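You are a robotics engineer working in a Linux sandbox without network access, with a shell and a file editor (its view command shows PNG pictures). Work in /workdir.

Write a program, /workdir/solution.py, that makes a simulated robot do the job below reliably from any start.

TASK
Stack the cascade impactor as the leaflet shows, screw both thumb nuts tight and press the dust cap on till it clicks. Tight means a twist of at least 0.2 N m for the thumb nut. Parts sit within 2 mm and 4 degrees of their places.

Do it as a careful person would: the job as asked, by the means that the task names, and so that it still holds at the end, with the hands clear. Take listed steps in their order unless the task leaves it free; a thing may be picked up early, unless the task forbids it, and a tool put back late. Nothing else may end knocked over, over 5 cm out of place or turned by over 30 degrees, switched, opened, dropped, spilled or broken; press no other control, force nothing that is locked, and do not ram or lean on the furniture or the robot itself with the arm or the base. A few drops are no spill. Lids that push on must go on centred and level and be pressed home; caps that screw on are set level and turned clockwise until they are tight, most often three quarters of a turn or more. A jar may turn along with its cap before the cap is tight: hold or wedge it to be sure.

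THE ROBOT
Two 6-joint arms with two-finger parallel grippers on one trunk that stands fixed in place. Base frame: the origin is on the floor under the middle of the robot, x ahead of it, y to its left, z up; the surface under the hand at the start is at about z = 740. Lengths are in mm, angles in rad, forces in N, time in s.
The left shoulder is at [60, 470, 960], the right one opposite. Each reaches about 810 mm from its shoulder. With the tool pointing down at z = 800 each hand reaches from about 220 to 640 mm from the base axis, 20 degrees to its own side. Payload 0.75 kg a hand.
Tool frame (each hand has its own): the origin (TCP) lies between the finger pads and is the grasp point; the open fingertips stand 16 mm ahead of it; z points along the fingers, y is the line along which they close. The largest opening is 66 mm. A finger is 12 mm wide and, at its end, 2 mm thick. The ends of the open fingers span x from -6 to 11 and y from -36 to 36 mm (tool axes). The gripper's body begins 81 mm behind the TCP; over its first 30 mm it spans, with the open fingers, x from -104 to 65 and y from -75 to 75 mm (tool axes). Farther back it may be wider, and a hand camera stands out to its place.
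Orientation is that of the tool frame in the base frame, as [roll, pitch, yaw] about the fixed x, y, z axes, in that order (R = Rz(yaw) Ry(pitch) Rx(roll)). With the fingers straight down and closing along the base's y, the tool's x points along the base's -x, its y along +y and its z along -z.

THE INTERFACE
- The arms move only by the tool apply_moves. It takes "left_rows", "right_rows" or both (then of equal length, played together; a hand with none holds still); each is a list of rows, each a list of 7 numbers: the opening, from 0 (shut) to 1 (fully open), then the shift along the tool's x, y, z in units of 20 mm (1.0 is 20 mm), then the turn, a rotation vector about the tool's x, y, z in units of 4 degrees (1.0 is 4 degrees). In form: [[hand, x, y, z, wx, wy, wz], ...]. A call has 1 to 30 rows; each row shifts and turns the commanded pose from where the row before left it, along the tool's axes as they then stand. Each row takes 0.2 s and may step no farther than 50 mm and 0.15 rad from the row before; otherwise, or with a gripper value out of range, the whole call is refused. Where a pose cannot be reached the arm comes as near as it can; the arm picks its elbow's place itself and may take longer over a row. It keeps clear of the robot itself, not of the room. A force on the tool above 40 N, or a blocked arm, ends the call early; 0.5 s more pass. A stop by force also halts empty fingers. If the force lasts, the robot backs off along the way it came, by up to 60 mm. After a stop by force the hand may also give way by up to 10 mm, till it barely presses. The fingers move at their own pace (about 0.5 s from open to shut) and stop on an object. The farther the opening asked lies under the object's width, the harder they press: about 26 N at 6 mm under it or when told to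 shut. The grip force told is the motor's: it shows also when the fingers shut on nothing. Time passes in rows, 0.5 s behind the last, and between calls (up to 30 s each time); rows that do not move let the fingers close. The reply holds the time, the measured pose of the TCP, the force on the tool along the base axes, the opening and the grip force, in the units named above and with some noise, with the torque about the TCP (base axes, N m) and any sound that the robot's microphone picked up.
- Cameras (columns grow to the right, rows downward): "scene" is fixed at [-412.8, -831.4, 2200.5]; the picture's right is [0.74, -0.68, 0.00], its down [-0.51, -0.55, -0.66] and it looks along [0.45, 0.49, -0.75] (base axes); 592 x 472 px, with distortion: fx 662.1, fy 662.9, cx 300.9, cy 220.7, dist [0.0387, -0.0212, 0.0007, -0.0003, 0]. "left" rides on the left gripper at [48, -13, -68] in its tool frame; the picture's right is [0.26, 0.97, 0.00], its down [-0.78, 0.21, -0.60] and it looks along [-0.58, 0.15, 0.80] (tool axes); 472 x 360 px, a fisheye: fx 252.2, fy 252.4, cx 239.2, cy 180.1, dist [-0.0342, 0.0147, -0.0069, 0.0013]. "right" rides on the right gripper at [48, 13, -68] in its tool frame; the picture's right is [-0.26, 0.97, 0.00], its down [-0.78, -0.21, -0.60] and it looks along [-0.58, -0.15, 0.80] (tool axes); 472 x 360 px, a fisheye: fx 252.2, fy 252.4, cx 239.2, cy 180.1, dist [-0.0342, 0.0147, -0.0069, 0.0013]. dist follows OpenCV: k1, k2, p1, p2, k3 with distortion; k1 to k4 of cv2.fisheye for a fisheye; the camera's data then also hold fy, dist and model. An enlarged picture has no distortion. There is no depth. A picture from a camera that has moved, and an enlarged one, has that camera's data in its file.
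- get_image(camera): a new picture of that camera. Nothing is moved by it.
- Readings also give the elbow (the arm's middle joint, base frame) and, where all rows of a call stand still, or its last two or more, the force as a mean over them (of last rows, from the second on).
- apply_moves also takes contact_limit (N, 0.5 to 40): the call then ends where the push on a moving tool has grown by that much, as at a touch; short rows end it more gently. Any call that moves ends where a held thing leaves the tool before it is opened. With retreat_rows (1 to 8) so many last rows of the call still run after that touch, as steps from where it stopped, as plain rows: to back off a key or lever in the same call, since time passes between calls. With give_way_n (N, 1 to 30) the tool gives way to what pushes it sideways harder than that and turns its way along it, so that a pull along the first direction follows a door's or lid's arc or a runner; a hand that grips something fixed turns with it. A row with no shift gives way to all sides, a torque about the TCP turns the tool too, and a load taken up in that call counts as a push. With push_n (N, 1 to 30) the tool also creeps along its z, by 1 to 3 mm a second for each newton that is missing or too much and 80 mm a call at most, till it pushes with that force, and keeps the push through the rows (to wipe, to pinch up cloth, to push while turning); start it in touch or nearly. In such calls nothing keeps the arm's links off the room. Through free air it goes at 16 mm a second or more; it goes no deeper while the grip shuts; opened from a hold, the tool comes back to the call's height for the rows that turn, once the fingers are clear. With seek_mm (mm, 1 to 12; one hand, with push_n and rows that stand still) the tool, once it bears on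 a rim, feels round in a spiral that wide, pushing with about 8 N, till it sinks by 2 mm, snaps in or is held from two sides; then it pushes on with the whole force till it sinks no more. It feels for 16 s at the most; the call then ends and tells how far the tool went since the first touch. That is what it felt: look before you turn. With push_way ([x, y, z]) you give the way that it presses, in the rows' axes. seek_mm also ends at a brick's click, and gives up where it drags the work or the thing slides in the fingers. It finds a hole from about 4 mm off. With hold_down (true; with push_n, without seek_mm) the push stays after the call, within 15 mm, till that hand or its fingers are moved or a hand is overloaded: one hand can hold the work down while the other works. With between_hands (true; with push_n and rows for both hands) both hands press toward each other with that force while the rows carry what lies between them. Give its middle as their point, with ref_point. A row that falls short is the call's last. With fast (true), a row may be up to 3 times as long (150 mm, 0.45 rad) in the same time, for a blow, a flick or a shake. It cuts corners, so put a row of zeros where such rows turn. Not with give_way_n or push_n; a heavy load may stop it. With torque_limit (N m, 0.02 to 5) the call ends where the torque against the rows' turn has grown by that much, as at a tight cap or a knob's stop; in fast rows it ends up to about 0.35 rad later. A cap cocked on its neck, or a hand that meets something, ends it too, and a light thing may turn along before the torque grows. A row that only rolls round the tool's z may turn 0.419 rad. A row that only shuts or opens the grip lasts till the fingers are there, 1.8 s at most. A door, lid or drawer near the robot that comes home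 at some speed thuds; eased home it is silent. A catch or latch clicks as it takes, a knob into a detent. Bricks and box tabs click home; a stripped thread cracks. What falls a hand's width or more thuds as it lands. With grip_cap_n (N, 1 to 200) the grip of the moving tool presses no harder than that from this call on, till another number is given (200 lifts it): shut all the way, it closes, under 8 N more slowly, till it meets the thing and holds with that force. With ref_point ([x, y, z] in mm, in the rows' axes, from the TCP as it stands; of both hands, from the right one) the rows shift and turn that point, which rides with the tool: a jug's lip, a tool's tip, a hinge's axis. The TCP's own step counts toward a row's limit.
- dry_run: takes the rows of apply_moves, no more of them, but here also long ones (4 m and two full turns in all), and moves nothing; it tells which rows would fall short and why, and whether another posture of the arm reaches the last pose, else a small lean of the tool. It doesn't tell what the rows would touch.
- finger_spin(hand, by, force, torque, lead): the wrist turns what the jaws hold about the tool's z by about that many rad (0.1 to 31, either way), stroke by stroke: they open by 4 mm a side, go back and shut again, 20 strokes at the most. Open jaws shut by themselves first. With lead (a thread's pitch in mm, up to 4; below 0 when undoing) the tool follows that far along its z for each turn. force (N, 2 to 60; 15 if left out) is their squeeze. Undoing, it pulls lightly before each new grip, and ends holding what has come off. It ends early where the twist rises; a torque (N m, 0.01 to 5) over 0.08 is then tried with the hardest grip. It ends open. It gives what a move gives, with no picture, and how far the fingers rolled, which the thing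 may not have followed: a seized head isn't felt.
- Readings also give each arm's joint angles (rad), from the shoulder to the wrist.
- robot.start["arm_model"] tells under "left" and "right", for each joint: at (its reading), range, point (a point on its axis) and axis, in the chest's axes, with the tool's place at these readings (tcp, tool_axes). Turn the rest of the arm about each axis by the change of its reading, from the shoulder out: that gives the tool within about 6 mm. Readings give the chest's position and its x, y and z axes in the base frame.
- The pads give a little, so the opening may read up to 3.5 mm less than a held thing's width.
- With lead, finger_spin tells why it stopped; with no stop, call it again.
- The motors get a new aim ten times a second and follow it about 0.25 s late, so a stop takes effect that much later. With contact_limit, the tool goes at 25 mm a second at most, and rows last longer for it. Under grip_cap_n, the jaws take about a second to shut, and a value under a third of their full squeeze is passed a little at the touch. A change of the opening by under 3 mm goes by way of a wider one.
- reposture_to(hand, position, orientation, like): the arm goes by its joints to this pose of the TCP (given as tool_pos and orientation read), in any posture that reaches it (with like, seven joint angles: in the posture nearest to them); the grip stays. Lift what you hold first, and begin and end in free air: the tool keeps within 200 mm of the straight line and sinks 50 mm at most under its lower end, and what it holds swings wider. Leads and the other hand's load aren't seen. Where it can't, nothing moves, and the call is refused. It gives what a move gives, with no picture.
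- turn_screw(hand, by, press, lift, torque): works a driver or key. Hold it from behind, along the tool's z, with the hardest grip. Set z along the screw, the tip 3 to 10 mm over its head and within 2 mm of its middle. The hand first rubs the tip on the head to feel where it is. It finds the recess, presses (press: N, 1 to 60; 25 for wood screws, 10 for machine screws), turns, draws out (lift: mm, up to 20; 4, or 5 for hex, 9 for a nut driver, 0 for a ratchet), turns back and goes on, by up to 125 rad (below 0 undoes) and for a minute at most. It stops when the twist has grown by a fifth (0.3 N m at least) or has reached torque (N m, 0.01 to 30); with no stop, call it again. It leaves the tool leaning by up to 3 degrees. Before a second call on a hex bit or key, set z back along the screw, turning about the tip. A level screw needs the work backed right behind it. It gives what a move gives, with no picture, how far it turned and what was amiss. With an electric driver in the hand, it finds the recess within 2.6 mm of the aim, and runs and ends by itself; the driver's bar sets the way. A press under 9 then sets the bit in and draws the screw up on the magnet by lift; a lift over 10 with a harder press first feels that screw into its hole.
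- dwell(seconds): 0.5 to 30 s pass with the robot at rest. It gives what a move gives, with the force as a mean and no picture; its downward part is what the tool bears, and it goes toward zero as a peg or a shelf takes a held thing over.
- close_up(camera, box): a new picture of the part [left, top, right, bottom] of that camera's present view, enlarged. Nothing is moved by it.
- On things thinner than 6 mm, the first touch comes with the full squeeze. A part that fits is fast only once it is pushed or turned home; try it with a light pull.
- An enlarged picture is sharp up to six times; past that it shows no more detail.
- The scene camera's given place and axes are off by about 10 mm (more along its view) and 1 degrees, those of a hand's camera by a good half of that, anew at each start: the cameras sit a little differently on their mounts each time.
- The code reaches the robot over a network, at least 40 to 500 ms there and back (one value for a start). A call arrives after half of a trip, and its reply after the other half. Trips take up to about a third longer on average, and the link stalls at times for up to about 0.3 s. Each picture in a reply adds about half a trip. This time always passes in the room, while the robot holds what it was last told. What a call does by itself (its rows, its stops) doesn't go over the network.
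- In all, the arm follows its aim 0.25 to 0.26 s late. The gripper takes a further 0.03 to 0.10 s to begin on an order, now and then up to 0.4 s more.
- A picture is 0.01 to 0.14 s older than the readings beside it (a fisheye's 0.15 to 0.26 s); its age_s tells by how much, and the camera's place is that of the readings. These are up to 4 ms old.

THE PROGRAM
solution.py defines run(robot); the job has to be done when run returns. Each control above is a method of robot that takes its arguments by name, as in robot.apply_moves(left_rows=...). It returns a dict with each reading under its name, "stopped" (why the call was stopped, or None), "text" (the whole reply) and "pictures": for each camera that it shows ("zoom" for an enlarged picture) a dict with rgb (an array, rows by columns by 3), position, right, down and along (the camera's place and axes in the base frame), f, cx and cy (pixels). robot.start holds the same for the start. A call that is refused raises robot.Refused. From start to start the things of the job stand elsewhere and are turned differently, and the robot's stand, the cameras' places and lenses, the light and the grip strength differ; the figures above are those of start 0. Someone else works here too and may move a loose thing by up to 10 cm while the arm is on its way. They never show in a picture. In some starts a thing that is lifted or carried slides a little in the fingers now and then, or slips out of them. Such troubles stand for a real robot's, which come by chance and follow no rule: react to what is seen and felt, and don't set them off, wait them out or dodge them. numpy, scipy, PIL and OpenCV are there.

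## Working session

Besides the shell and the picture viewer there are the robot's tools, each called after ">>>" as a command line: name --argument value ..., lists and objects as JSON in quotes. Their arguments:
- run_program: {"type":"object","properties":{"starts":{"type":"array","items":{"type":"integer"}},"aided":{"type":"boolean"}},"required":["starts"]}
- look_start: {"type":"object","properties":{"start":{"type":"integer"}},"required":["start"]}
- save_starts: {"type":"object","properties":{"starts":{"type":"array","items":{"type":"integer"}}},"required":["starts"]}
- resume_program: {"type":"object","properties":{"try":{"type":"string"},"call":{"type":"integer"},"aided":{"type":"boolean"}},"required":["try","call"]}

Start 0 reads:
time_s: 0.0
left_tool_pos: [268.7, 107.2, 1078.8]
left_orientation: [3.128, -0.007, 3.14]
left_ft_force: [0.8, -0.4, 0.6]
left_ft_torque: [-0.01, 0.01, 0.0]
left_finger_gap: 66.0
left_finger_force: 0.2
left_joint angles: [1.049, 0.222, 0.0, 1.218, 0.0, 1.717, 1.045]
left_elbow: [121.9, 362.0, 1239.9]
right_tool_pos: [362.1, -207.7, 1030.3]
right_orientation: [-3.133, -0.009, -3.136]
right_ft_force: [0.5, 0.3, -0.8]
right_ft_torque: [0.02, 0.04, -0.03]
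right_finger_gap: 66.0
right_finger_force: 0.1
right_joint angles: [0.716, 0.147, 0.0, 1.484, 0.0, 1.524, 0.709]
right_elbow: [138.0, -403.2, 1248.0]
chest position: [0.1, -0.0, 960.0]
chest axes: [[1.0, 0.0004, 0.0], [-0.0004, 1.0, 0.0], [0.0, 0.0, 1.0]]
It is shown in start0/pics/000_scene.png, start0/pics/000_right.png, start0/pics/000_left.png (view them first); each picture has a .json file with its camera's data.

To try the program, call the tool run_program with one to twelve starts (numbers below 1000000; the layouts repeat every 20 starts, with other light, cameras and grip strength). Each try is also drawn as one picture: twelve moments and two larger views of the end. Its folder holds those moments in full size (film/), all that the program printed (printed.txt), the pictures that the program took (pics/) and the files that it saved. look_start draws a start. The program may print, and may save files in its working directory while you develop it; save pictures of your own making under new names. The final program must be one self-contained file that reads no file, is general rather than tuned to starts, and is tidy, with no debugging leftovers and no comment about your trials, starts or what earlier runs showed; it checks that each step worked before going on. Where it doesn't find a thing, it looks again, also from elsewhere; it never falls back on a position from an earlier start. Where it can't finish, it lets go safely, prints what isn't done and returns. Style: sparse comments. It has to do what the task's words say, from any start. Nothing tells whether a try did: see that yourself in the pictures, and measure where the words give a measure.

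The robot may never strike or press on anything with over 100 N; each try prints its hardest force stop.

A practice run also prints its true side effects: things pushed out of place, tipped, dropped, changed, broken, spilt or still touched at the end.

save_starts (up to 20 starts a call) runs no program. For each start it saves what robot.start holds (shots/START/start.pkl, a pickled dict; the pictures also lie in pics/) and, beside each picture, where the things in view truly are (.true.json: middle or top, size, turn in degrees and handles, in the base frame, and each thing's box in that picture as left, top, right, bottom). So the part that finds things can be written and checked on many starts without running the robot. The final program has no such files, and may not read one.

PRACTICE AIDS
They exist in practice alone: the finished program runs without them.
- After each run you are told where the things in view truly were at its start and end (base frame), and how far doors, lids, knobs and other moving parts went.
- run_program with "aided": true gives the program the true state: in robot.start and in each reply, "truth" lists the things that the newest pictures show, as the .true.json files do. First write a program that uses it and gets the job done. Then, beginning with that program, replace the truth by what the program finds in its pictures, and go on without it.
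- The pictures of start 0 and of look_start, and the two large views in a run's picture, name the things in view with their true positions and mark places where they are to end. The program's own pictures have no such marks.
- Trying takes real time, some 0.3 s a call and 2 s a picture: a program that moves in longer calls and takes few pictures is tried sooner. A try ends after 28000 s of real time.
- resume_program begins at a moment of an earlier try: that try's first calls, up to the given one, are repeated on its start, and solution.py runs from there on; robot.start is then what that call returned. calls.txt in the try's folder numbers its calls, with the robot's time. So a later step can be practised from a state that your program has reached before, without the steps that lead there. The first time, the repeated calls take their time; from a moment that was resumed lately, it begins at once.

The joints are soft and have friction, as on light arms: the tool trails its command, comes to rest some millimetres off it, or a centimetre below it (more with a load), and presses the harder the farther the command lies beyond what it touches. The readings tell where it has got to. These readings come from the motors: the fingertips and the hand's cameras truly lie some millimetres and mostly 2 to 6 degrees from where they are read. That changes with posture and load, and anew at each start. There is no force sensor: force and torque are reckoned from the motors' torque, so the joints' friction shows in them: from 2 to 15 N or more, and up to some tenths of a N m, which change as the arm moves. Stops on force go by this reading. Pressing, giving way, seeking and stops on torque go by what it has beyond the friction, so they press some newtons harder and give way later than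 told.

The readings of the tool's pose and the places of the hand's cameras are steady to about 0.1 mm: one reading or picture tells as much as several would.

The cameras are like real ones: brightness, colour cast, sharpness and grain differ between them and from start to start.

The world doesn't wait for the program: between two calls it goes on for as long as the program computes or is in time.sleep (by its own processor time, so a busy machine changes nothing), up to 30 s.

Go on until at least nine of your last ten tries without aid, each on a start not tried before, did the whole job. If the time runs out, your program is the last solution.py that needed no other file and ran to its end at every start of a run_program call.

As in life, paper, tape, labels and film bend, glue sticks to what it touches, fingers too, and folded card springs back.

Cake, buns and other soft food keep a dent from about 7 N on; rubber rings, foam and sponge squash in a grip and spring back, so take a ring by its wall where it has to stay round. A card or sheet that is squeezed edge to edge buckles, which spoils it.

```bash
cd /workdir; ls -laR . | head -50; cat start0/pics/*.json; nproc; free -g
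```

```text
.:
total 16
drwxr-xr-x  4 agent agent 4096 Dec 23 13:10 .
drwxr-xr-x 22 root  root  4096 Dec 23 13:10 ..
drwxr-xr-x  2 agent agent 4096 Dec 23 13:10 pics
drwxr-xr-x  3 agent agent 4096 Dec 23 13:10 start0

./pics:
total 8
drwxr-xr-x 2 agent agent 4096 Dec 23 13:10 .
drwxr-xr-x 4 agent agent 4096 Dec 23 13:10 ..

./start0:
total 12
drwxr-xr-x 3 agent agent 4096 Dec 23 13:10 .
drwxr-xr-x 4 agent agent 4096 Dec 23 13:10 ..
drwxr-xr-x 2 agent agent 4096 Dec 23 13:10 pics

./start0/pics:
total 888
drwxr-xr-x 2 agent agent   4096 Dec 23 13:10 .
drwxr-xr-x 3 agent agent   4096 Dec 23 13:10 ..
-rw-r--r-- 1 agent agent    271 Jan  1  1970 000_left.json
-rw-r--r-- 1 agent agent 250748 Jan  1  1970 000_left.png
-rw-r--r-- 1 agent agent    274 Jan  1  1970 000_right.json
-rw-r--r-- 1 agent agent 238244 Jan  1  1970 000_right.png
-rw-r--r-- 1 agent agent    277 Jan  1  1970 000_scene.json
-rw-r--r-- 1 agent agent 391202 Jan  1  1970 000_scene.png
{"position": [221.6, 93.8, 1147.4], "right": [-0.2532, 0.9673, 0.0149], "down": [0.781, 0.1953, 0.5932], "along": [0.5709, 0.1619, -0.8049], "f": 252.2, "cx": 239.2, "cy": 180.1, "fy": 252.4, "dist": [-0.0342, 0.0147, -0.0069, 0.0013], "model": "fisheye", "age_s": 0.204}{"position": [314.9, -194.7, 1099.2], "right": [0.2502, 0.9681, -0.0102], "down": [0.7829, -0.1962, 0.5904], "along": [0.5697, -0.1557, -0.807], "f": 252.2, "cx": 239.2, "cy": 180.1, "fy": 252.4, "dist": [-0.0342, 0.0147, -0.0069, 0.0013], "model": "fisheye", "age_s": 0.21}{"position": [-412.8, -831.4, 2200.5], "right": [0.7376, -0.6752, 0.0], "down": [-0.5075, -0.5544, -0.6596], "along": [0.4453, 0.4865, -0.7517], "f": 662.1, "cx": 300.9, "cy": 220.7, "fy": 662.9, "dist": [0.0387, -0.0212, 0.0007, -0.0003, 0], "model": "radial", "age_s": 0.105}2
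               total        used        free      shared  buff/cache   available
Mem:               3           0           3           0           0           3
Swap:              0           0           0
```

View /workdir/start0/pics/000_scene.png

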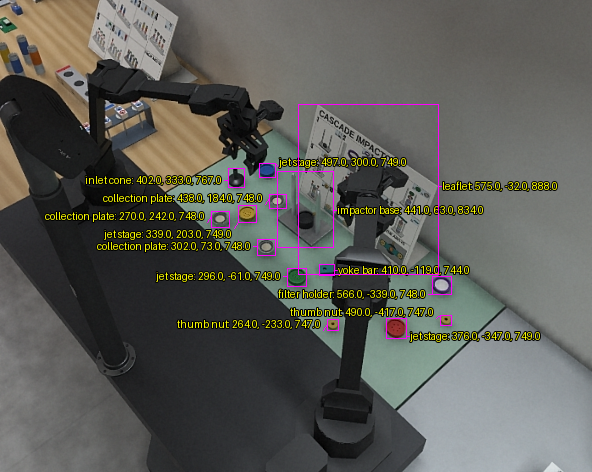

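View /workdir/start0/pics/000_right.png

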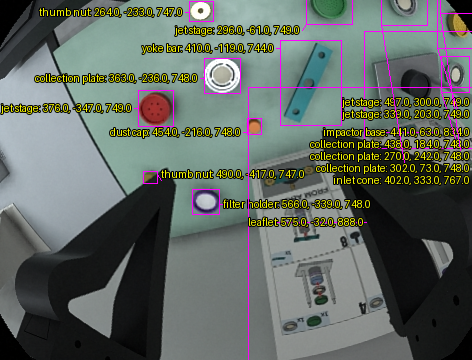

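View /workdir/start0/pics/000_left.png

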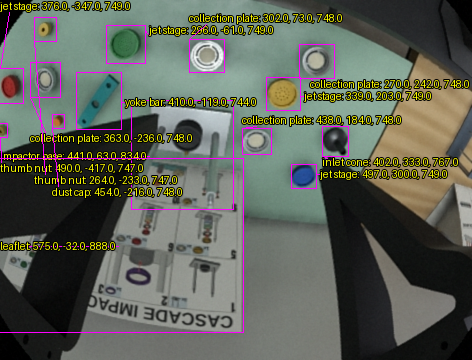

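>>> save_starts --starts '[0,1,2,3,4,5,6,7,8,9,10,11,12,13,14,15,16,17,18,19]'

```text
shots/0: start.pkl, pics/000_scene.true.json, pics/000_right.true.json, pics/000_left.true.json
shots/1: start.pkl, pics/000_scene.true.json, pics/000_right.true.json, pics/000_left.true.json
shots/2: start.pkl, pics/000_scene.true.json, pics/000_right.true.json, pics/000_left.true.json
shots/3: start.pkl, pics/000_scene.true.json, pics/000_right.true.json, pics/000_left.true.json
shots/4: start.pkl, pics/000_scene.true.json, pics/000_right.true.json, pics/000_left.true.json
shots/5: start.pkl, pics/000_scene.true.json, pics/000_right.true.json, pics/000_left.true.json
shots/6: start.pkl, pics/000_scene.true.json, pics/000_right.true.json, pics/000_left.true.json
shots/7: start.pkl, pics/000_scene.true.json, pics/000_right.true.json, pics/000_left.true.json
shots/8: start.pkl, pics/000_scene.true.json, pics/000_right.true.json, pics/000_left.true.json
shots/9: start.pkl, pics/000_scene.true.json, pics/000_right.true.json, pics/000_left.true.json
shots/10: start.pkl, pics/000_scene.true.json, pics/000_right.true.json, pics/000_left.true.json
shots/11: start.pkl, pics/000_scene.true.json, pics/000_right.true.json, pics/000_left.true.json
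shots/12: start.pkl, pics/000_scene.true.json, pics/000_right.true.json, pics/000_left.true.json
shots/13: start.pkl, pics/000_scene.true.json, pics/000_right.true.json, pics/000_left.true.json
shots/14: start.pkl, pics/000_scene.true.json, pics/000_right.true.json, pics/000_left.true.json
shots/15: start.pkl, pics/000_scene.true.json, pics/000_right.true.json, pics/000_left.true.json
shots/16: start.pkl, pics/000_scene.true.json, pics/000_right.true.json, pics/000_left.true.json
shots/17: start.pkl, pics/000_scene.true.json, pics/000_right.true.json, pics/000_left.true.json
shots/18: start.pkl, pics/000_scene.true.json, pics/000_right.true.json, pics/000_left.true.json
shots/19: start.pkl, pics/000_scene.true.json, pics/000_right.true.json, pics/000_left.true.json
```

```bash
cd /workdir; ls -la shots/0 shots/0/pics; cat shots/0/pics/000_left.true.json; python3 -c "
import pickle
d=pickle.load(open('shots/0/start.pkl','rb'))
for k,v in d.items():
    if k=='pictures':
        for c,p in v.items():
            print(c,{a:(b if a!='rgb' else b.shape) for a,b in p.items()})
    else: print(k,v)
"; python3 -V; python3 -c "import cv2,scipy,numpy;print(cv2.__version__,scipy.__version__,numpy.__version__)"; pip list 2>/dev/null; which gcc g++ cc
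```

```text
shots/0:
total 1832
drwxr-xr-x  3 agent agent    4096 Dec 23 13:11 .
drwxr-xr-x 22 agent agent    4096 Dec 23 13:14 ..
drwxr-xr-x  2 agent agent    4096 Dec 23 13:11 pics
-rw-r--r--  1 agent agent 1862770 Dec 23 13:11 start.pkl

shots/0/pics:
total 868
drwxr-xr-x 2 agent agent   4096 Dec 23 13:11 .
drwxr-xr-x 3 agent agent   4096 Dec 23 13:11 ..
-rw-r--r-- 1 agent agent    271 Jan  1  1970 000_left.json
-rw-r--r-- 1 agent agent 235566 Jan  1  1970 000_left.png
-rw-r--r-- 1 agent agent   2700 Jan  1  1970 000_left.true.json
-rw-r--r-- 1 agent agent    274 Jan  1  1970 000_right.json
-rw-r--r-- 1 agent agent 222699 Jan  1  1970 000_right.png
-rw-r--r-- 1 agent agent   2736 Jan  1  1970 000_right.true.json
-rw-r--r-- 1 agent agent    277 Jan  1  1970 000_scene.json
-rw-r--r-- 1 agent agent 390025 Jan  1  1970 000_scene.png
-rw-r--r-- 1 agent agent   2697 Jan  1  1970 000_scene.true.json
{"time_s": 0.0, "things": [{"name": "impactor base", "centre": [441.0, 63.0, 834.0], "size": [140.0, 90.0, 189.0], "yaw": -88.0, "tilt": 0, "foot_top_z": [740.0, 929.0], "box": [131, 100, 233, 209]}, {"name": "filter holder", "centre": [566.0, -339.0, 748.0], "size": [50.0, 50.0, 16.0], "yaw": -139.0, "tilt": 0, "foot_top_z": [740.0, 756.0]}, {"name": "collection plate", "centre": [363.0, -236.0, 748.0], "size": [50.0, 50.0, 16.0], "yaw": 32.0, "tilt": 0, "foot_top_z": [740.0, 756.0], "box": [30, 62, 60, 97]}, {"name": "jet stage", "centre": [497.0, 300.0, 749.0], "size": [50.0, 50.0, 19.0], "yaw": -19.0, "tilt": 0, "foot_top_z": [740.0, 759.0], "box": [291, 164, 316, 188]}, {"name": "collection plate", "centre": [438.0, 184.0, 748.0], "size": [50.0, 50.0, 16.0], "yaw": -95.0, "tilt": 0, "foot_top_z": [740.0, 756.0], "box": [242, 128, 271, 154]}, {"name": "jet stage", "centre":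 [296.0, -61.0, 749.0], "size": [50.0, 50.0, 19.0], "yaw": -5.0, "tilt": 0, "foot_top_z": [740.0, 759.0], "box": [106, 25, 145, 63]}, {"name": "collection plate", "centre": [270.0, 242.0, 748.0], "size": [50.0, 50.0, 16.0], "yaw": -176.0, "tilt": 0, "foot_top_z": [740.0, 756.0], "box": [299, 44, 334, 78]}, {"name": "jet stage", "centre": [339.0, 203.0, 749.0], "size": [50.0, 50.0, 19.0], "yaw": -87.0, "tilt": 0, "foot_top_z": [740.0, 759.0], "box": [266, 77, 300, 110]}, {"name": "collection plate", "centre": [302.0, 73.0, 748.0], "size": [50.0, 50.0, 16.0], "yaw": 170.0, "tilt": 0, "foot_top_z": [740.0, 756.0], "box": [189, 39, 224, 72]}, {"name": "jet stage", "centre": [376.0, -347.0, 749.0], "size": [50.0, 50.0, 19.0], "yaw": 7.0, "tilt": 0, "foot_top_z": [740.0, 759.0], "box": [-4, 68, 23, 103]}, {"name": "inlet cone", "centre": [402.0, 333.0, 767.0], "size": [50.0, 50.0, 55.0], "yaw": -3.0, "tilt": 0, "foot_top_z": [740.0, 795.0], "box": [322, 126, 348, 156]}, {"name": "yoke bar", "centre": [410.0, -119.0, 744.0], "size": [124.0, 26.0, 9.0], "yaw": -37.0, "tilt": 0, "foot_top_z": [740.0, 749.0], "box": [76, 72, 121, 129]}, {"name": "thumb nut", "centre": [490.0, -417.0, 747.0], "size": [27.0, 27.0, 15.0], "yaw": 107.0, "tilt": 0, "foot_top_z": [740.0, 755.0], "box": [-4, 123, 7, 137]}, {"name": "thumb nut", "centre": [264.0, -233.0, 747.0], "size": [27.0, 27.0, 15.0], "yaw": 155.0, "tilt": 0, "foot_top_z": [740.0, 755.0], "box": [34, 17, 56, 41]}, {"name": "dust cap", "centre": [454.0, -216.0, 748.0], "size": [20.0, 20.0, 15.0], "yaw": 80.0, "tilt": 0, "foot_top_z": [740.0, 755.0], "box": [52, 114, 64, 128]}, {"name": "leaflet", "centre": [575.0, -32.0, 888.0], "size": [420.0, 115.0, 296.0], "yaw": -89.0, "tilt": 0, "foot_top_z": [740.0, 1036.0], "box": [-7, 158, 243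, 332]}]}stopped None
text time_s: 0.0
left_tool_pos: [268.7, 107.2, 1078.8]
left_orientation: [3.128, -0.007, 3.14]
left_ft_force: [0.8, -0.4, 0.6]
left_ft_torque: [-0.01, 0.01, 0.0]
left_finger_gap: 66.0
left_finger_force: 0.2
left_joint angles: [1.049, 0.222, 0.0, 1.218, 0.0, 1.717, 1.045]
left_elbow: [121.9, 362.0, 1239.9]
right_tool_pos: [362.1, -207.7, 1030.3]
right_orientation: [-3.133, -0.009, -3.136]
right_ft_force: [0.5, 0.3, -0.8]
right_ft_torque: [0.02, 0.04, -0.03]
right_finger_gap: 66.0
right_finger_force: 0.1
right_joint angles: [0.716, 0.147, 0.0, 1.484, 0.0, 1.524, 0.709]
right_elbow: [138.0, -403.2, 1248.0]
chest position: [0.1, -0.0, 960.0]
chest axes: [[1.0, 0.0004, 0.0], [-0.0004, 1.0, 0.0], [0.0, 0.0, 1.0]]
time_s 0.0
left_tool_pos [268.7, 107.2, 1078.8]
left_orientation [3.128, -0.007, 3.14]
left_ft_force [0.8, -0.4, 0.6]
left_ft_torque [-0.01, 0.01, 0.0]
left_finger_gap 66.0
left_finger_force 0.2
left_joint angles [1.049, 0.222, 0.0, 1.218, 0.0, 1.717, 1.045]
left_elbow [121.9, 362.0, 1239.9]
right_tool_pos [362.1, -207.7, 1030.3]
right_orientation [-3.133, -0.009, -3.136]
right_ft_force [0.5, 0.3, -0.8]
right_ft_torque [0.02, 0.04, -0.03]
right_finger_gap 66.0
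right_finger_force 0.1
right_joint angles [0.716, 0.147, 0.0, 1.484, 0.0, 1.524, 0.709]
right_elbow [138.0, -403.2, 1248.0]
chest position [0.1, -0.0, 960.0]
chest axes [[1.0, 0.0004, 0.0], [-0.0004, 1.0, 0.0], [0.0, 0.0, 1.0]]
scene {'position': array([-412.8, -831.4, 2200.5]), 'right': array([ 0.7376, -0.6752,  0.    ]), 'down': array([-0.5075, -0.5544, -0.6596]), 'along': array([ 0.4453,  0.4865, -0.7517]), 'f': 662.1, 'cx': 300.9, 'cy': 220.7, 'fy': 662.9, 'dist': array([ 0.0387, -0.0212,  0.0007, -0.0003,  0.    ]), 'model': 'radial', 'age_s': 0.105, 'rgb': (472, 592, 3)}
right {'position': array([ 314.9, -194.7, 1099.2]), 'right': array([ 0.2502,  0.9681, -0.0102]), 'down': array([ 0.7829, -0.1962,  0.5904]), 'along': array([ 0.5697, -0.1557, -0.807 ]), 'f': 252.2, 'cx': 239.2, 'cy': 180.1, 'fy': 252.4, 'dist': array([-0.0342,  0.0147, -0.0069,  0.0013]), 'model': 'fisheye', 'age_s': 0.21, 'rgb': (360, 472, 3)}
left {'position': array([ 221.6,   93.8, 1147.4]), 'right': array([-0.2532,  0.9673,  0.0149]), 'down': array([0.781 , 0.1953, 0.5932]), 'along': array([ 0.5709,  0.1619, -0.8049]), 'f': 252.2, 'cx': 239.2, 'cy': 180.1, 'fy': 252.4, 'dist': array([-0.0342,  0.0147, -0.0069,  0.0013]), 'model': 'fisheye', 'age_s': 0.204, 'rgb': (360, 472, 3)}
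arm_model {'left': {'at': [1.04912, 0.22201, 0.0, 1.21824, -0.00017, 1.71671, 1.04528], 'range': [[-3.05433, 3.05433], [-1.81514, 1.22173], [0.0, 0.0], [0.03491, 3.10669], [-3.05433, 3.05433], [-1.8326, 2.19911], [-3.05433, 3.05433]], 'point': [[60.0, 470.0, -48.0], [60.0, 470.0, 0.0], [60.0, 470.0, 0.0], [121.8, 362.4, 279.5], [220.7, 190.4, 305.6], [270.1, 104.5, 318.6], [269.3, 105.9, 213.9]], 'axis': [[0.0, 0.0, -1.0], [0.867, 0.4983, 0.0], [0.0, 0.0, 0.0], [0.867, 0.4983, 0.0], [-0.494, 0.8596, -0.1302], [0.867, 0.4983, 0.0002], [0.0075, -0.0134, 0.9999]], 'slides': [False, False, False, False, False, False, False], 'tcp': [268.6, 107.2, 118.9], 'tool_axes': [[-1.0, 0.003, 0.0067], [0.0031, 0.9999, 0.0133], [-0.0067, 0.0134, -0.9999]]}, 'right': {'at': [0.71471, 0.14713, 0.0, 1.48388, 0.00017, 1.5235, 0.70843], 'range': [[-3.05433, 3.05433], [-1.81514, 1.22173], [0.0, 0.0], [0.03491, 3.10669], [-3.05433, 3.05433], [-1.8326, 2.19911], [-3.05433, 3.05433]], 'point': [[60.0, -470.0, -48.1], [60.0, -470.0, 0.0], [60.0, -470.0, 0.0], [137.7, -402.6, 288.0], [288.5, -271.7, 276.0], [363.9, -206.3, 270.0], [362.8, -207.2, 165.3]], 'axis': [[0.0, 0.0, 1.0], [-0.6554, 0.7553, 0.0], [0.0, 0.0, 0.0], [-0.6554, 0.7553, 0.0], [0.7539, 0.6542, -0.0601], [-0.6554, 0.7553, 0.0002], [-0.0098, -0.0083, -0.9999]], 'slides': [False, False, False, False, False, False, False], 'tcp': [362.0, -207.9, 70.3], 'tool_axes': [[-0.9999, -0.0055, 0.0091], [-0.0056, 1.0, -0.0082], [-0.009, -0.0083, -0.9999]]}}
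Python 3.13.15
4.12.0 1.16.1 2.3.5which: no gcc in (/usr/local/sbin:/usr/local/bin:/usr/sbin:/usr/bin:/sbin:/bin)
which: no g++ in (/usr/local/sbin:/usr/local/bin:/usr/sbin:/usr/bin:/sbin:/bin)
which: no cc in (/usr/local/sbin:/usr/local/bin:/usr/sbin:/usr/bin:/sbin:/bin)
```

```bash
cd /workdir; mkdir -p tmp; python3 -c "
from PIL import Image
for cam,(w,h) in (('scene',(592,472)),('left',(472,360)),('right',(472,360))):
  for g in range(2):
    M=Image.new('RGB',(w*3,h*4 if 0 else h*3))
    for i in range(9):
        M.paste(Image.open(f'shots/{g*9+i}/pics/000_{cam}.png'),((i%3)*w,(i//3)*h))
    M.save(f'tmp/m_{cam}{g}.png')
"
python3 -c "
import json,pickle
for s in range(20):
    T={}
    for c in ('scene','left','right'):
        for t in json.load(open(f'shots/{s}/pics/000_{c}.true.json'))['things']:
            T[(t['name'],tuple(t['centre']))]=t
    d=pickle.load(open(f'shots/{s}/start.pkl','rb'))
    print('== start',s,len(T),d['left_tool_pos'],d['right_tool_pos'],d['chest position'],d['pictures']['scene']['position'])
    for k,t in sorted(T.items()):
        print('   ',t['name'],t['centre'],t['size'],t['yaw'],t['tilt'],t['foot_top_z'],{a:b for a,b in t.items() if a not in ('name','centre','size','yaw','tilt','foot_top_z','box')})
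" > tmp/truth.txt; head -100 tmp/truth.txt; grep -E "==|base|leaflet" tmp/truth.txt; python3 -c "help('modules')" 2>/dev/null | head -90
```

```text
== start 0 16 [268.7, 107.2, 1078.8] [362.1, -207.7, 1030.3] [0.1, -0.0, 960.0] [-412.8 -831.4 2200.5]
    collection plate [270.0, 242.0, 748.0] [50.0, 50.0, 16.0] -176.0 0 [740.0, 756.0] {}
    collection plate [302.0, 73.0, 748.0] [50.0, 50.0, 16.0] 170.0 0 [740.0, 756.0] {}
    collection plate [363.0, -236.0, 748.0] [50.0, 50.0, 16.0] 32.0 0 [740.0, 756.0] {}
    collection plate [438.0, 184.0, 748.0] [50.0, 50.0, 16.0] -95.0 0 [740.0, 756.0] {}
    dust cap [454.0, -216.0, 748.0] [20.0, 20.0, 15.0] 80.0 0 [740.0, 755.0] {}
    filter holder [566.0, -339.0, 748.0] [50.0, 50.0, 16.0] -139.0 0 [740.0, 756.0] {}
    impactor base [441.0, 63.0, 834.0] [140.0, 90.0, 189.0] -88.0 0 [740.0, 929.0] {}
    inlet cone [402.0, 333.0, 767.0] [50.0, 50.0, 55.0] -3.0 0 [740.0, 795.0] {}
    jet stage [296.0, -61.0, 749.0] [50.0, 50.0, 19.0] -5.0 0 [740.0, 759.0] {}
    jet stage [339.0, 203.0, 749.0] [50.0, 50.0, 19.0] -87.0 0 [740.0, 759.0] {}
    jet stage [376.0, -347.0, 749.0] [50.0, 50.0, 19.0] 7.0 0 [740.0, 759.0] {}
    jet stage [497.0, 300.0, 749.0] [50.0, 50.0, 19.0] -19.0 0 [740.0, 759.0] {}
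    leaflet [575.0, -32.0, 888.0] [420.0, 115.0, 296.0] -89.0 0 [740.0, 1036.0] {}
    thumb nut [264.0, -233.0, 747.0] [27.0, 27.0, 15.0] 155.0 0 [740.0, 755.0] {}
    thumb nut [490.0, -417.0, 747.0] [27.0, 27.0, 15.0] 107.0 0 [740.0, 755.0] {}
    yoke bar [410.0, -119.0, 744.0] [124.0, 26.0, 9.0] -37.0 0 [740.0, 749.0] {}
== start 1 16 [339.2, 95.5, 970.6] [349.3, -290.9, 1031.3] [-0.0, -0.1, 959.9] [  91.9 -124.4 1790.8]
    collection plate [264.0, 7.0, 748.0] [50.0, 50.0, 16.0] 65.0 0 [740.0, 756.0] {}
    collection plate [267.0, 216.0, 748.0] [50.0, 50.0, 16.0] 90.0 0 [740.0, 756.0] {}
    collection plate [400.0, 29.0, 748.0] [50.0, 50.0, 16.0] 110.0 0 [740.0, 756.0] {}
    collection plate [432.0, -286.0, 748.0] [50.0, 50.0, 16.0] 88.0 0 [740.0, 756.0] {}
    dust cap [467.0, -345.0, 748.0] [20.0, 20.0, 15.0] -145.0 0 [740.0, 755.0] {}
    filter holder [250.0, -470.0, 748.0] [50.0, 50.0, 16.0] 11.0 0 [740.0, 756.0] {}
    impactor base [396.0, -98.0, 834.0] [140.0, 90.0, 189.0] -11.0 0 [740.0, 929.0] {}
    inlet cone [405.0, 124.0, 767.0] [50.0, 50.0, 55.0] -95.0 0 [740.0, 795.0] {}
    jet stage [413.0, -213.0, 749.0] [50.0, 50.0, 19.0] 15.0 0 [740.0, 759.0] {}
    jet stage [443.0, 203.0, 749.0] [50.0, 50.0, 19.0] -60.0 0 [740.0, 759.0] {}
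    jet stage [480.0, 32.0, 749.0] [50.0, 50.0, 19.0] 177.0 0 [740.0, 759.0] {}
    jet stage [538.0, -387.0, 749.0] [50.0, 50.0, 19.0] -119.0 0 [740.0, 759.0] {}
    leaflet [583.0, -80.0, 888.0] [420.0, 115.0, 296.0] -90.0 0 [740.0, 1036.0] {}
    thumb nut [299.0, -318.0, 747.0] [27.0, 27.0, 15.0] -39.0 0 [740.0, 755.0] {}
    thumb nut [307.0, -221.0, 747.0] [27.0, 27.0, 15.0] -169.0 0 [740.0, 755.0] {}
    yoke bar [259.0, -122.0, 744.0] [124.0, 26.0, 9.0] 94.0 0 [740.0, 749.0] {}
== start 2 16 [310.4, 168.9, 1062.1] [342.6, -80.7, 970.6] [-0.0, 0.0, 960.0] [-174.8  -91.2 2062.2]
    collection plate [233.0, -289.0, 748.0] [50.0, 50.0, 16.0] -90.0 0 [740.0, 756.0] {}
    collection plate [235.0, 184.0, 748.0] [50.0, 50.0, 16.0] 152.0 0 [740.0, 756.0] {}
    collection plate [343.0, 196.0, 748.0] [50.0, 50.0, 16.0] -93.0 0 [740.0, 756.0] {}
    collection plate [366.0, 300.0, 748.0] [50.0, 50.0, 16.0] -166.0 0 [740.0, 756.0] {}
    dust cap [277.0, -87.0, 748.0] [20.0, 20.0, 15.0] -70.0 0 [740.0, 755.0] {}
    filter holder [210.0, -167.0, 748.0] [50.0, 50.0, 16.0] -61.0 0 [740.0, 756.0] {}
    impactor base [378.0, 24.0, 834.0] [140.0, 90.0, 189.0] -153.0 0 [740.0, 929.0] {}
    inlet cone [491.0, 274.0, 767.0] [50.0, 50.0, 55.0] 176.0 0 [740.0, 795.0] {}
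    jet stage [276.0, 325.0, 749.0] [50.0, 50.0, 19.0] 89.0 0 [740.0, 759.0] {}
    jet stage [333.0, -159.0, 749.0] [50.0, 50.0, 19.0] 44.0 0 [740.0, 759.0] {}
    jet stage [359.0, 392.0, 749.0] [50.0, 50.0, 19.0] -70.0 0 [740.0, 759.0] {}
    jet stage [377.0, -346.0, 749.0] [50.0, 50.0, 19.0] -100.0 0 [740.0, 759.0] {}
    leaflet [533.0, 20.0, 888.0] [420.0, 115.0, 296.0] -90.0 0 [740.0, 1036.0] {}
    thumb nut [378.0, -238.0, 747.0] [27.0, 27.0, 15.0] -138.0 0 [740.0, 755.0] {}
    thumb nut [444.0, -242.0, 747.0] [27.0, 27.0, 15.0] -144.0 0 [740.0, 755.0] {}
    yoke bar [234.0, 67.0, 744.0] [124.0, 26.0, 9.0] 62.0 0 [740.0, 749.0] {}
== start 3 16 [279.0, 73.9, 1053.3] [344.5, -236.7, 1062.6] [0.0, -0.2, 960.1] [ 104.7  137.4 1747. ]
    collection plate [258.0, 61.0, 748.0] [50.0, 50.0, 16.0] -5.0 0 [740.0, 756.0] {}
    collection plate [332.0, -30.0, 748.0] [50.0, 50.0, 16.0] -97.0 0 [740.0, 756.0] {}
    collection plate [428.0, 25.0, 748.0] [50.0, 50.0, 16.0] -83.0 0 [740.0, 756.0] {}
    collection plate [431.0, 161.0, 748.0] [50.0, 50.0, 16.0] -117.0 0 [740.0, 756.0] {}
    dust cap [487.0, -236.0, 748.0] [20.0, 20.0, 15.0] -110.0 0 [740.0, 755.0] {}
    filter holder [401.0, -299.0, 748.0] [50.0, 50.0, 16.0] -162.0 0 [740.0, 756.0] {}
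    impactor base [434.0, -97.0, 834.0] [140.0, 90.0, 189.0] -90.0 0 [740.0, 929.0] {}
    inlet cone [296.0, 146.0, 767.0] [50.0, 50.0, 55.0] 85.0 0 [740.0, 795.0] {}
    jet stage [306.0, 269.0, 749.0] [50.0, 50.0, 19.0] 5.0 0 [740.0, 759.0] {}
    jet stage [313.0, -179.0, 749.0] [50.0, 50.0, 19.0] -157.0 0 [740.0, 759.0] {}
    jet stage [366.0, -460.0, 749.0] [50.0, 50.0, 19.0] 37.0 0 [740.0, 759.0] {}
    jet stage [537.0, 185.0, 749.0] [50.0, 50.0, 19.0] -93.0 0 [740.0, 759.0] {}
    leaflet [586.0, -81.0, 888.0] [420.0, 115.0, 296.0] -89.0 0 [740.0, 1036.0] {}
    thumb nut [336.0, -251.0, 747.0] [27.0, 27.0, 15.0] 65.0 0 [740.0, 755.0] {}
    thumb nut [542.0, -340.0, 747.0] [27.0, 27.0, 15.0] -9.0 0 [740.0, 755.0] {}
    yoke bar [254.0, -51.0, 744.0] [124.0, 26.0, 9.0] -85.0 0 [740.0, 749.0] {}
== start 4 16 [387.2, 153.3, 969.8] [368.5, -196.0, 1037.1] [0.0, -0.0, 960.1] [ 213.  -293.6 1752. ]
    collection plate [400.0, -458.0, 748.0] [50.0, 50.0, 16.0] 67.0 0 [740.0, 756.0] {}
    collection plate [523.0, 90.0, 748.0] [50.0, 50.0, 16.0] 89.0 0 [740.0, 756.0] {}
    collection plate [550.0, 165.0, 748.0] [50.0, 50.0, 16.0] 79.0 0 [740.0, 756.0] {}
    collection plate [622.0, 214.0, 748.0] [50.0, 50.0, 16.0] 3.0 0 [740.0, 756.0] {}
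    dust cap [426.0, -325.0, 748.0] [20.0, 20.0, 15.0] 31.0 0 [740.0, 755.0] {}
    filter holder [563.0, -395.0, 748.0] [50.0, 50.0, 16.0] 64.0 0 [740.0, 756.0] {}
    impactor base [507.0, -69.0, 834.0] [140.0, 90.0, 189.0] -89.0 0 [740.0, 929.0] {}
    inlet cone [441.0, 76.0, 767.0] [50.0, 50.0, 55.0] 80.0 0 [740.0, 795.0] {}
    jet stage [397.0, -143.0, 749.0] [50.0, 50.0, 19.0] 53.0 0 [740.0, 759.0] {}
    jet stage [448.0, 159.0, 749.0] [50.0, 50.0, 19.0] 168.0 0 [740.0, 759.0] {}
    jet stage [448.0, 278.0, 749.0] [50.0, 50.0, 19.0] 117.0 0 [740.0, 759.0] {}
    jet stage [573.0, -190.0, 749.0] [50.0, 50.0, 19.0] -92.0 0 [740.0, 759.0] {}
    leaflet [683.0, -80.0, 888.0] [420.0, 115.0, 296.0] -90.0 0 [740.0, 1036.0] {}
    thumb nut [513.0, -196.0, 747.0] [27.0, 27.0, 15.0] 28.0 0 [740.0, 755.0] {}
    thumb nut [525.0, -275.0, 747.0] [27.0, 27.0, 15.0] 61.0 0 [740.0, 755.0] {}
    yoke bar [362.0, 15.0, 744.0] [124.0, 26.0, 9.0] 69.0 0 [740.0, 749.0] {}
== start 5 16 [331.5, 121.6, 998.3] [417.3, -288.0, 1007.6] [0.1, 0.2, 960.1] [ -33.5  187.8 2118.6]
    collection plate [332.0, -165.0, 748.0] [50.0, 50.0, 16.0] 16.0 0 [740.0, 756.0] {}
    collection plate [342.0, 234.0, 748.0] [50.0, 50.0, 16.0] 49.0 0 [740.0, 756.0] {}
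    collection plate [385.0, -85.0, 748.0] [50.0, 50.0, 16.0] -16.0 0 [740.0, 756.0] {}
    collection plate [511.0, 275.0, 748.0] [50.0, 50.0, 16.0] 114.0 0 [740.0, 756.0] {}
    dust cap [476.0, -322.0, 748.0] [20.0, 20.0, 15.0] 96.0 0 [740.0, 755.0] {}
    filter holder [517.0, -155.0, 748.0] [50.0, 50.0, 16.0] -103.0 0 [740.0, 756.0] {}
    impactor base [497.0, -2.0, 834.0] [140.0, 90.0, 189.0] -99.0 0 [740.0, 929.0] {}
    inlet cone [529.0, 166.0, 767.0] [50.0, 50.0, 55.0] 77.0 0 [740.0, 795.0] {}
    jet stage [317.0, -303.0, 749.0] [50.0, 50.0, 19.0] 48.0 0 [740.0, 759.0] {}
    jet stage [403.0, -270.0, 749.0] [50.0, 50.0, 19.0] -24.0 0 [740.0, 759.0] {}
    jet stage [432.0, 378.0, 749.0] [50.0, 50.0, 19.0] -173.0 0 [740.0, 759.0] {}
    jet stage [540.0, 382.0, 749.0] [50.0, 50.0, 19.0] 95.0 0 [740.0, 759.0] {}
    leaflet [640.0, 0.0, 888.0] [420.0, 115.0, 296.0] -90.0 0 [740.0, 1036.0] {}
    thumb nut [406.0, -355.0, 747.0] [27.0, 27.0, 15.0] 160.0 0 [740.0, 755.0] {}
== start 0 16 [268.7, 107.2, 1078.8] [362.1, -207.7, 1030.3] [0.1, -0.0, 960.0] [-412.8 -831.4 2200.5]
    impactor base [441.0, 63.0, 834.0] [140.0, 90.0, 189.0] -88.0 0 [740.0, 929.0] {}
    leaflet [575.0, -32.0, 888.0] [420.0, 115.0, 296.0] -89.0 0 [740.0, 1036.0] {}
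== start 1 16 [339.2, 95.5, 970.6] [349.3, -290.9, 1031.3] [-0.0, -0.1, 959.9] [  91.9 -124.4 1790.8]
    impactor base [396.0, -98.0, 834.0] [140.0, 90.0, 189.0] -11.0 0 [740.0, 929.0] {}
    leaflet [583.0, -80.0, 888.0] [420.0, 115.0, 296.0] -90.0 0 [740.0, 1036.0] {}
== start 2 16 [310.4, 168.9, 1062.1] [342.6, -80.7, 970.6] [-0.0, 0.0, 960.0] [-174.8  -91.2 2062.2]
    impactor base [378.0, 24.0, 834.0] [140.0, 90.0, 189.0] -153.0 0 [740.0, 929.0] {}
    leaflet [533.0, 20.0, 888.0] [420.0, 115.0, 296.0] -90.0 0 [740.0, 1036.0] {}
== start 3 16 [279.0, 73.9, 1053.3] [344.5, -236.7, 1062.6] [0.0, -0.2, 960.1] [ 104.7  137.4 1747. ]
    impactor base [434.0, -97.0, 834.0] [140.0, 90.0, 189.0] -90.0 0 [740.0, 929.0] {}
    leaflet [586.0, -81.0, 888.0] [420.0, 115.0, 296.0] -89.0 0 [740.0, 1036.0] {}
== start 4 16 [387.2, 153.3, 969.8] [368.5, -196.0, 1037.1] [0.0, -0.0, 960.1] [ 213.  -293.6 1752. ]
    impactor base [507.0, -69.0, 834.0] [140.0, 90.0, 189.0] -89.0 0 [740.0, 929.0] {}
    leaflet [683.0, -80.0, 888.0] [420.0, 115.0, 296.0] -90.0 0 [740.0, 1036.0] {}
== start 5 16 [331.5, 121.6, 998.3] [417.3, -288.0, 1007.6] [0.1, 0.2, 960.1] [ -33.5  187.8 2118.6]
    impactor base [497.0, -2.0, 834.0] [140.0, 90.0, 189.0] -99.0 0 [740.0, 929.0] {}
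    leaflet [640.0, 0.0, 888.0] [420.0, 115.0, 296.0] -90.0 0 [740.0, 1036.0] {}
== start 6 16 [334.8, 111.2, 1011.1] [367.0, -198.1, 1009.8] [0.1, 0.1, 960.1] [  72.5  -60.6 2132.9]
    impactor base [506.0, 61.0, 834.0] [140.0, 90.0, 189.0] 169.0 0 [740.0, 929.0] {}
    leaflet [683.0, -13.0, 888.0] [420.0, 115.0, 296.0] -91.0 0 [740.0, 1036.0] {}
== start 7 16 [450.6, 301.6, 992.0] [281.8, -59.9, 1058.1] [-0.1, -0.1, 959.9] [ -86.3  208.8 2091. ]
    impactor base [422.0, 72.0, 834.0] [140.0, 90.0, 189.0] -9.0 0 [740.0, 929.0] {}
    leaflet [574.0, 94.0, 888.0] [420.0, 115.0, 296.0] -90.0 0 [740.0, 1036.0] {}
== start 8 16 [316.5, 157.5, 1088.4] [308.0, -173.6, 1088.5] [-0.0, -0.1, 959.8] [ 126.7 -827.1 1129.9]
    impactor base [415.0, -28.0, 834.0] [140.0, 90.0, 189.0] 101.0 0 [740.0, 929.0] {}
    leaflet [583.0, 20.0, 888.0] [420.0, 115.0, 296.0] -90.0 0 [740.0, 1036.0] {}
== start 9 16 [337.8, 100.1, 971.1] [355.4, -219.4, 1063.2] [0.0, -0.2, 960.0] [  54.3 -751.7 1377.4]
    impactor base [403.0, -23.0, 834.0] [140.0, 90.0, 189.0] 99.0 0 [740.0, 929.0] {}
    leaflet [583.0, -30.0, 888.0] [420.0, 115.0, 296.0] -90.0 0 [740.0, 1036.0] {}
== start 10 16 [348.8, 48.8, 1022.2] [351.9, -225.3, 1077.1] [0.0, 0.1, 959.8] [ 170.3  -15.8 1750. ]
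    impactor base [460.0, -80.0, 834.0] [140.0, 90.0, 189.0] -90.0 0 [740.0, 929.0] {}
    leaflet [624.0, -133.0, 888.0] [420.0, 115.0, 296.0] -92.0 0 [740.0, 1036.0] {}
== start 11 16 [264.5, 116.2, 1074.4] [306.2, -176.4, 1093.5] [0.1, 0.1, 960.0] [  57.1   15.8 1790.6]
    impactor base [393.0, -24.0, 834.0] [140.0, 90.0, 189.0] -71.0 0 [740.0, 929.0] {}
    leaflet [583.0, -30.0, 888.0] [420.0, 115.0, 296.0] -90.0 0 [740.0, 1036.0] {}
== start 12 16 [279.1, 71.7, 1052.9] [369.0, -195.2, 1034.1] [0.2, 0.0, 959.9] [-159.  -693.8 1840.6]
    impactor base [423.0, -27.0, 834.0] [140.0, 90.0, 189.0] 175.0 0 [740.0, 929.0] {}
    leaflet [583.0, -30.0, 888.0] [420.0, 115.0, 296.0] -90.0 0 [740.0, 1036.0] {}
== start 13 16 [337.1, 247.5, 1047.4] [342.7, -80.4, 991.1] [-0.1, -0.0, 960.1] [ 105.5   30.7 1739.5]
    impactor base [410.0, 20.0, 834.0] [140.0, 90.0, 189.0] -90.0 0 [740.0, 929.0] {}
    leaflet [583.0, 20.0, 888.0] [420.0, 115.0, 296.0] -90.0 0 [740.0, 1036.0] {}
== start 14 16 [331.0, 122.2, 1047.0] [315.8, -159.2, 1092.2] [-0.0, -0.1, 960.0] [ -76.4 -261.1 2152.9]
    impactor base [404.0, 26.0, 834.0] [140.0, 90.0, 189.0] -56.0 0 [740.0, 929.0] {}
    leaflet [583.0, -80.0, 888.0] [420.0, 115.0, 296.0] -90.0 0 [740.0, 1036.0] {}
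== start 15 16 [370.9, 190.7, 1023.0] [317.7, -153.8, 1025.2] [0.1, -0.0, 960.0] [   3.8 -424.1 1617.1]
    impactor base [454.0, -31.0, 834.0] [140.0, 90.0, 189.0] -74.0 0 [740.0, 929.0] {}
    leaflet [634.0, 51.0, 888.0] [420.0, 115.0, 296.0] -90.0 0 [740.0, 1036.0] {}
== start 16 16 [333.7, 112.9, 1009.0] [298.7, -188.8, 1085.4] [0.0, 0.1, 959.7] [ 135.4  195.2 1760.2]
    impactor base [423.0, -100.0, 834.0] [140.0, 90.0, 189.0] 22.0 0 [740.0, 929.0] {}
    leaflet [619.0, -42.0, 888.0] [420.0, 115.0, 296.0] -86.0 0 [740.0, 1036.0] {}
== start 17 16 [386.8, 155.4, 969.6] [330.0, -125.1, 1040.6] [-0.0, 0.1, 960.0] [ -37.9 -731.2 1393.6]
    impactor base [479.0, -62.0, 834.0] [140.0, 90.0, 189.0] -92.0 0 [740.0, 929.0] {}
    leaflet [640.0, -70.0, 888.0] [420.0, 115.0, 296.0] -90.0 0 [740.0, 1036.0] {}
== start 18 16 [368.0, 196.7, 999.3] [315.4, -157.4, 1072.4] [-0.0, 0.0, 960.1] [ -38.2   85.4 2110.2]
    impactor base [517.0, 1.0, 834.0] [140.0, 90.0, 189.0] -87.0 0 [740.0, 929.0] {}
    leaflet [683.0, 20.0, 888.0] [420.0, 115.0, 296.0] -90.0 0 [740.0, 1036.0] {}
== start 19 16 [353.2, 223.9, 1074.7] [275.5, -85.5, 1084.1] [0.1, 0.1, 960.1] [ 186.3  764.1 1264.2]
    impactor base [434.0, -11.0, 834.0] [140.0, 90.0, 189.0] -86.0 0 [740.0, 929.0] {}
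    leaflet [633.0, 20.0, 888.0] [420.0, 115.0, 296.0] -90.0 0 [740.0, 1036.0] {}

Please wait a moment while I gather a list of all available modules...

OpenGL              _stat               fcntl               readline
PIL                 _statistics         filecmp             reprlib
__future__          _string             fileinput           resource
__hello__           _strptime           fnmatch             rlcompleter
__phello__          _struct             fractions           robot_link
_abc                _suggestions        fsspec              runpy
_aix_support        _symtable           ftplib              sched
_android_support    _sysconfig          functools           scipy
_apple_support      _sysconfigdata__linux_x86_64-linux-gnu gc                  secrets
_ast                _testbuffer         genericpath         select
_asyncio            _testcapi           getopt              selectors
_bisect             _testclinic         getpass             shelve
_blake2             _testclinic_limited gettext             shlex
_bz2                _testexternalinspection glfw                shutil
_codecs             _testimportmultiple glob                signal
_codecs_cn          _testinternalcapi   graphlib            site
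_codecs_hk          _testlimitedcapi    grp                 smtplib
_codecs_iso2022     _testmultiphase     gzip                socket
_codecs_jp          _testsinglephase    hashlib             socketserver
_codecs_kr          _thread             heapq               sqlite3
_codecs_tw          _threading_local    hmac                sre_compile
_collections        _tokenize           html                sre_constants
_collections_abc    _tracemalloc        http                sre_parse
_colorize           _typing             idlelib             ssl
_compat_pickle      _uuid               imaplib             stat
_compression        _warnings           importlib           statistics
_contextvars        _weakref            importlib_resources string
_csv                _weakrefset         inspect             stringprep
_ctypes             _xxtestfuzz         io                  struct
_ctypes_test        _zoneinfo           ipaddress           subprocess
_curses             abc                 itertools           symtable
_curses_panel       absl                json                sys
_datetime           antigravity         keyword             sysconfig
_dbm                argparse            linecache           syslog
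_decimal            array               locale              tabnanny
_elementtree        ast                 logging             tarfile
_functools          asyncio             lzma                tempfile
_gdbm               atexit              mailbox             termios
_hashlib            base64              marshal             test
_heapq              bdb                 math                textwrap
_imp                binascii            mimetypes           this
_interpchannels     bisect              mmap                threading
_interpqueues       builtins            modulefinder        time
_interpreters       bz2                 mujoco              timeit
_io                 cProfile            multiprocessing     tkinter
_ios_support        calendar            netrc               token
_json               cmath               ntpath              tokenize
_locale             cmd                 nturl2path          tomllib
_lsprof             code                numbers             trace
_lzma               codecs              numpy               traceback
_markupbase         codeop              opcode              tracemalloc
_md5                collections         operator            tty
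_multibytecodec     colorsys            optparse            turtle
_multiprocessing    compileall          os                  turtledemo
_opcode             concurrent          pathlib             types
_opcode_metadata    configparser        pdb                 typing
_operator           contextlib          pickle              typing_extensions
_osx_support        contextvars         pickletools         unicodedata
_pickle             copy                pkgutil             unittest
_posixshmem         copyreg             platform            urllib
_posixsubprocess    csv                 plistlib            uuid
_py_abc             ctypes              poplib              venv
_pydatetime         curses              posix               warnings
_pydecimal          cv2                 posixpath           wave
_pyio               dataclasses         pprint              weakref
_pylong             datetime            profile             webbrowser
_pyrepl             dbm                 pstats              wsgiref
_queue              decimal             pty                 xml
_random             difflib             pwd                 xmlrpc
_sha1               dis                 py_compile          xxlimited
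_sha2               doctest             pyclbr              xxlimited_35
_sha3               email               pydoc               xxsubtype
_signal             encodings           pydoc_data          zipapp
_sitebuiltins       ensurepip           pyexpat             zipfile
_socket             enum                queue               zipimport
_sqlite3            errno               quopri              zipp
_sre                etils               random              zlib
_ssl                faulthandler        re                  zoneinfo

Enter any module name to get more help.  Or, type "modules spam" to search
for modules whose name or summary contain the string "spam".
```

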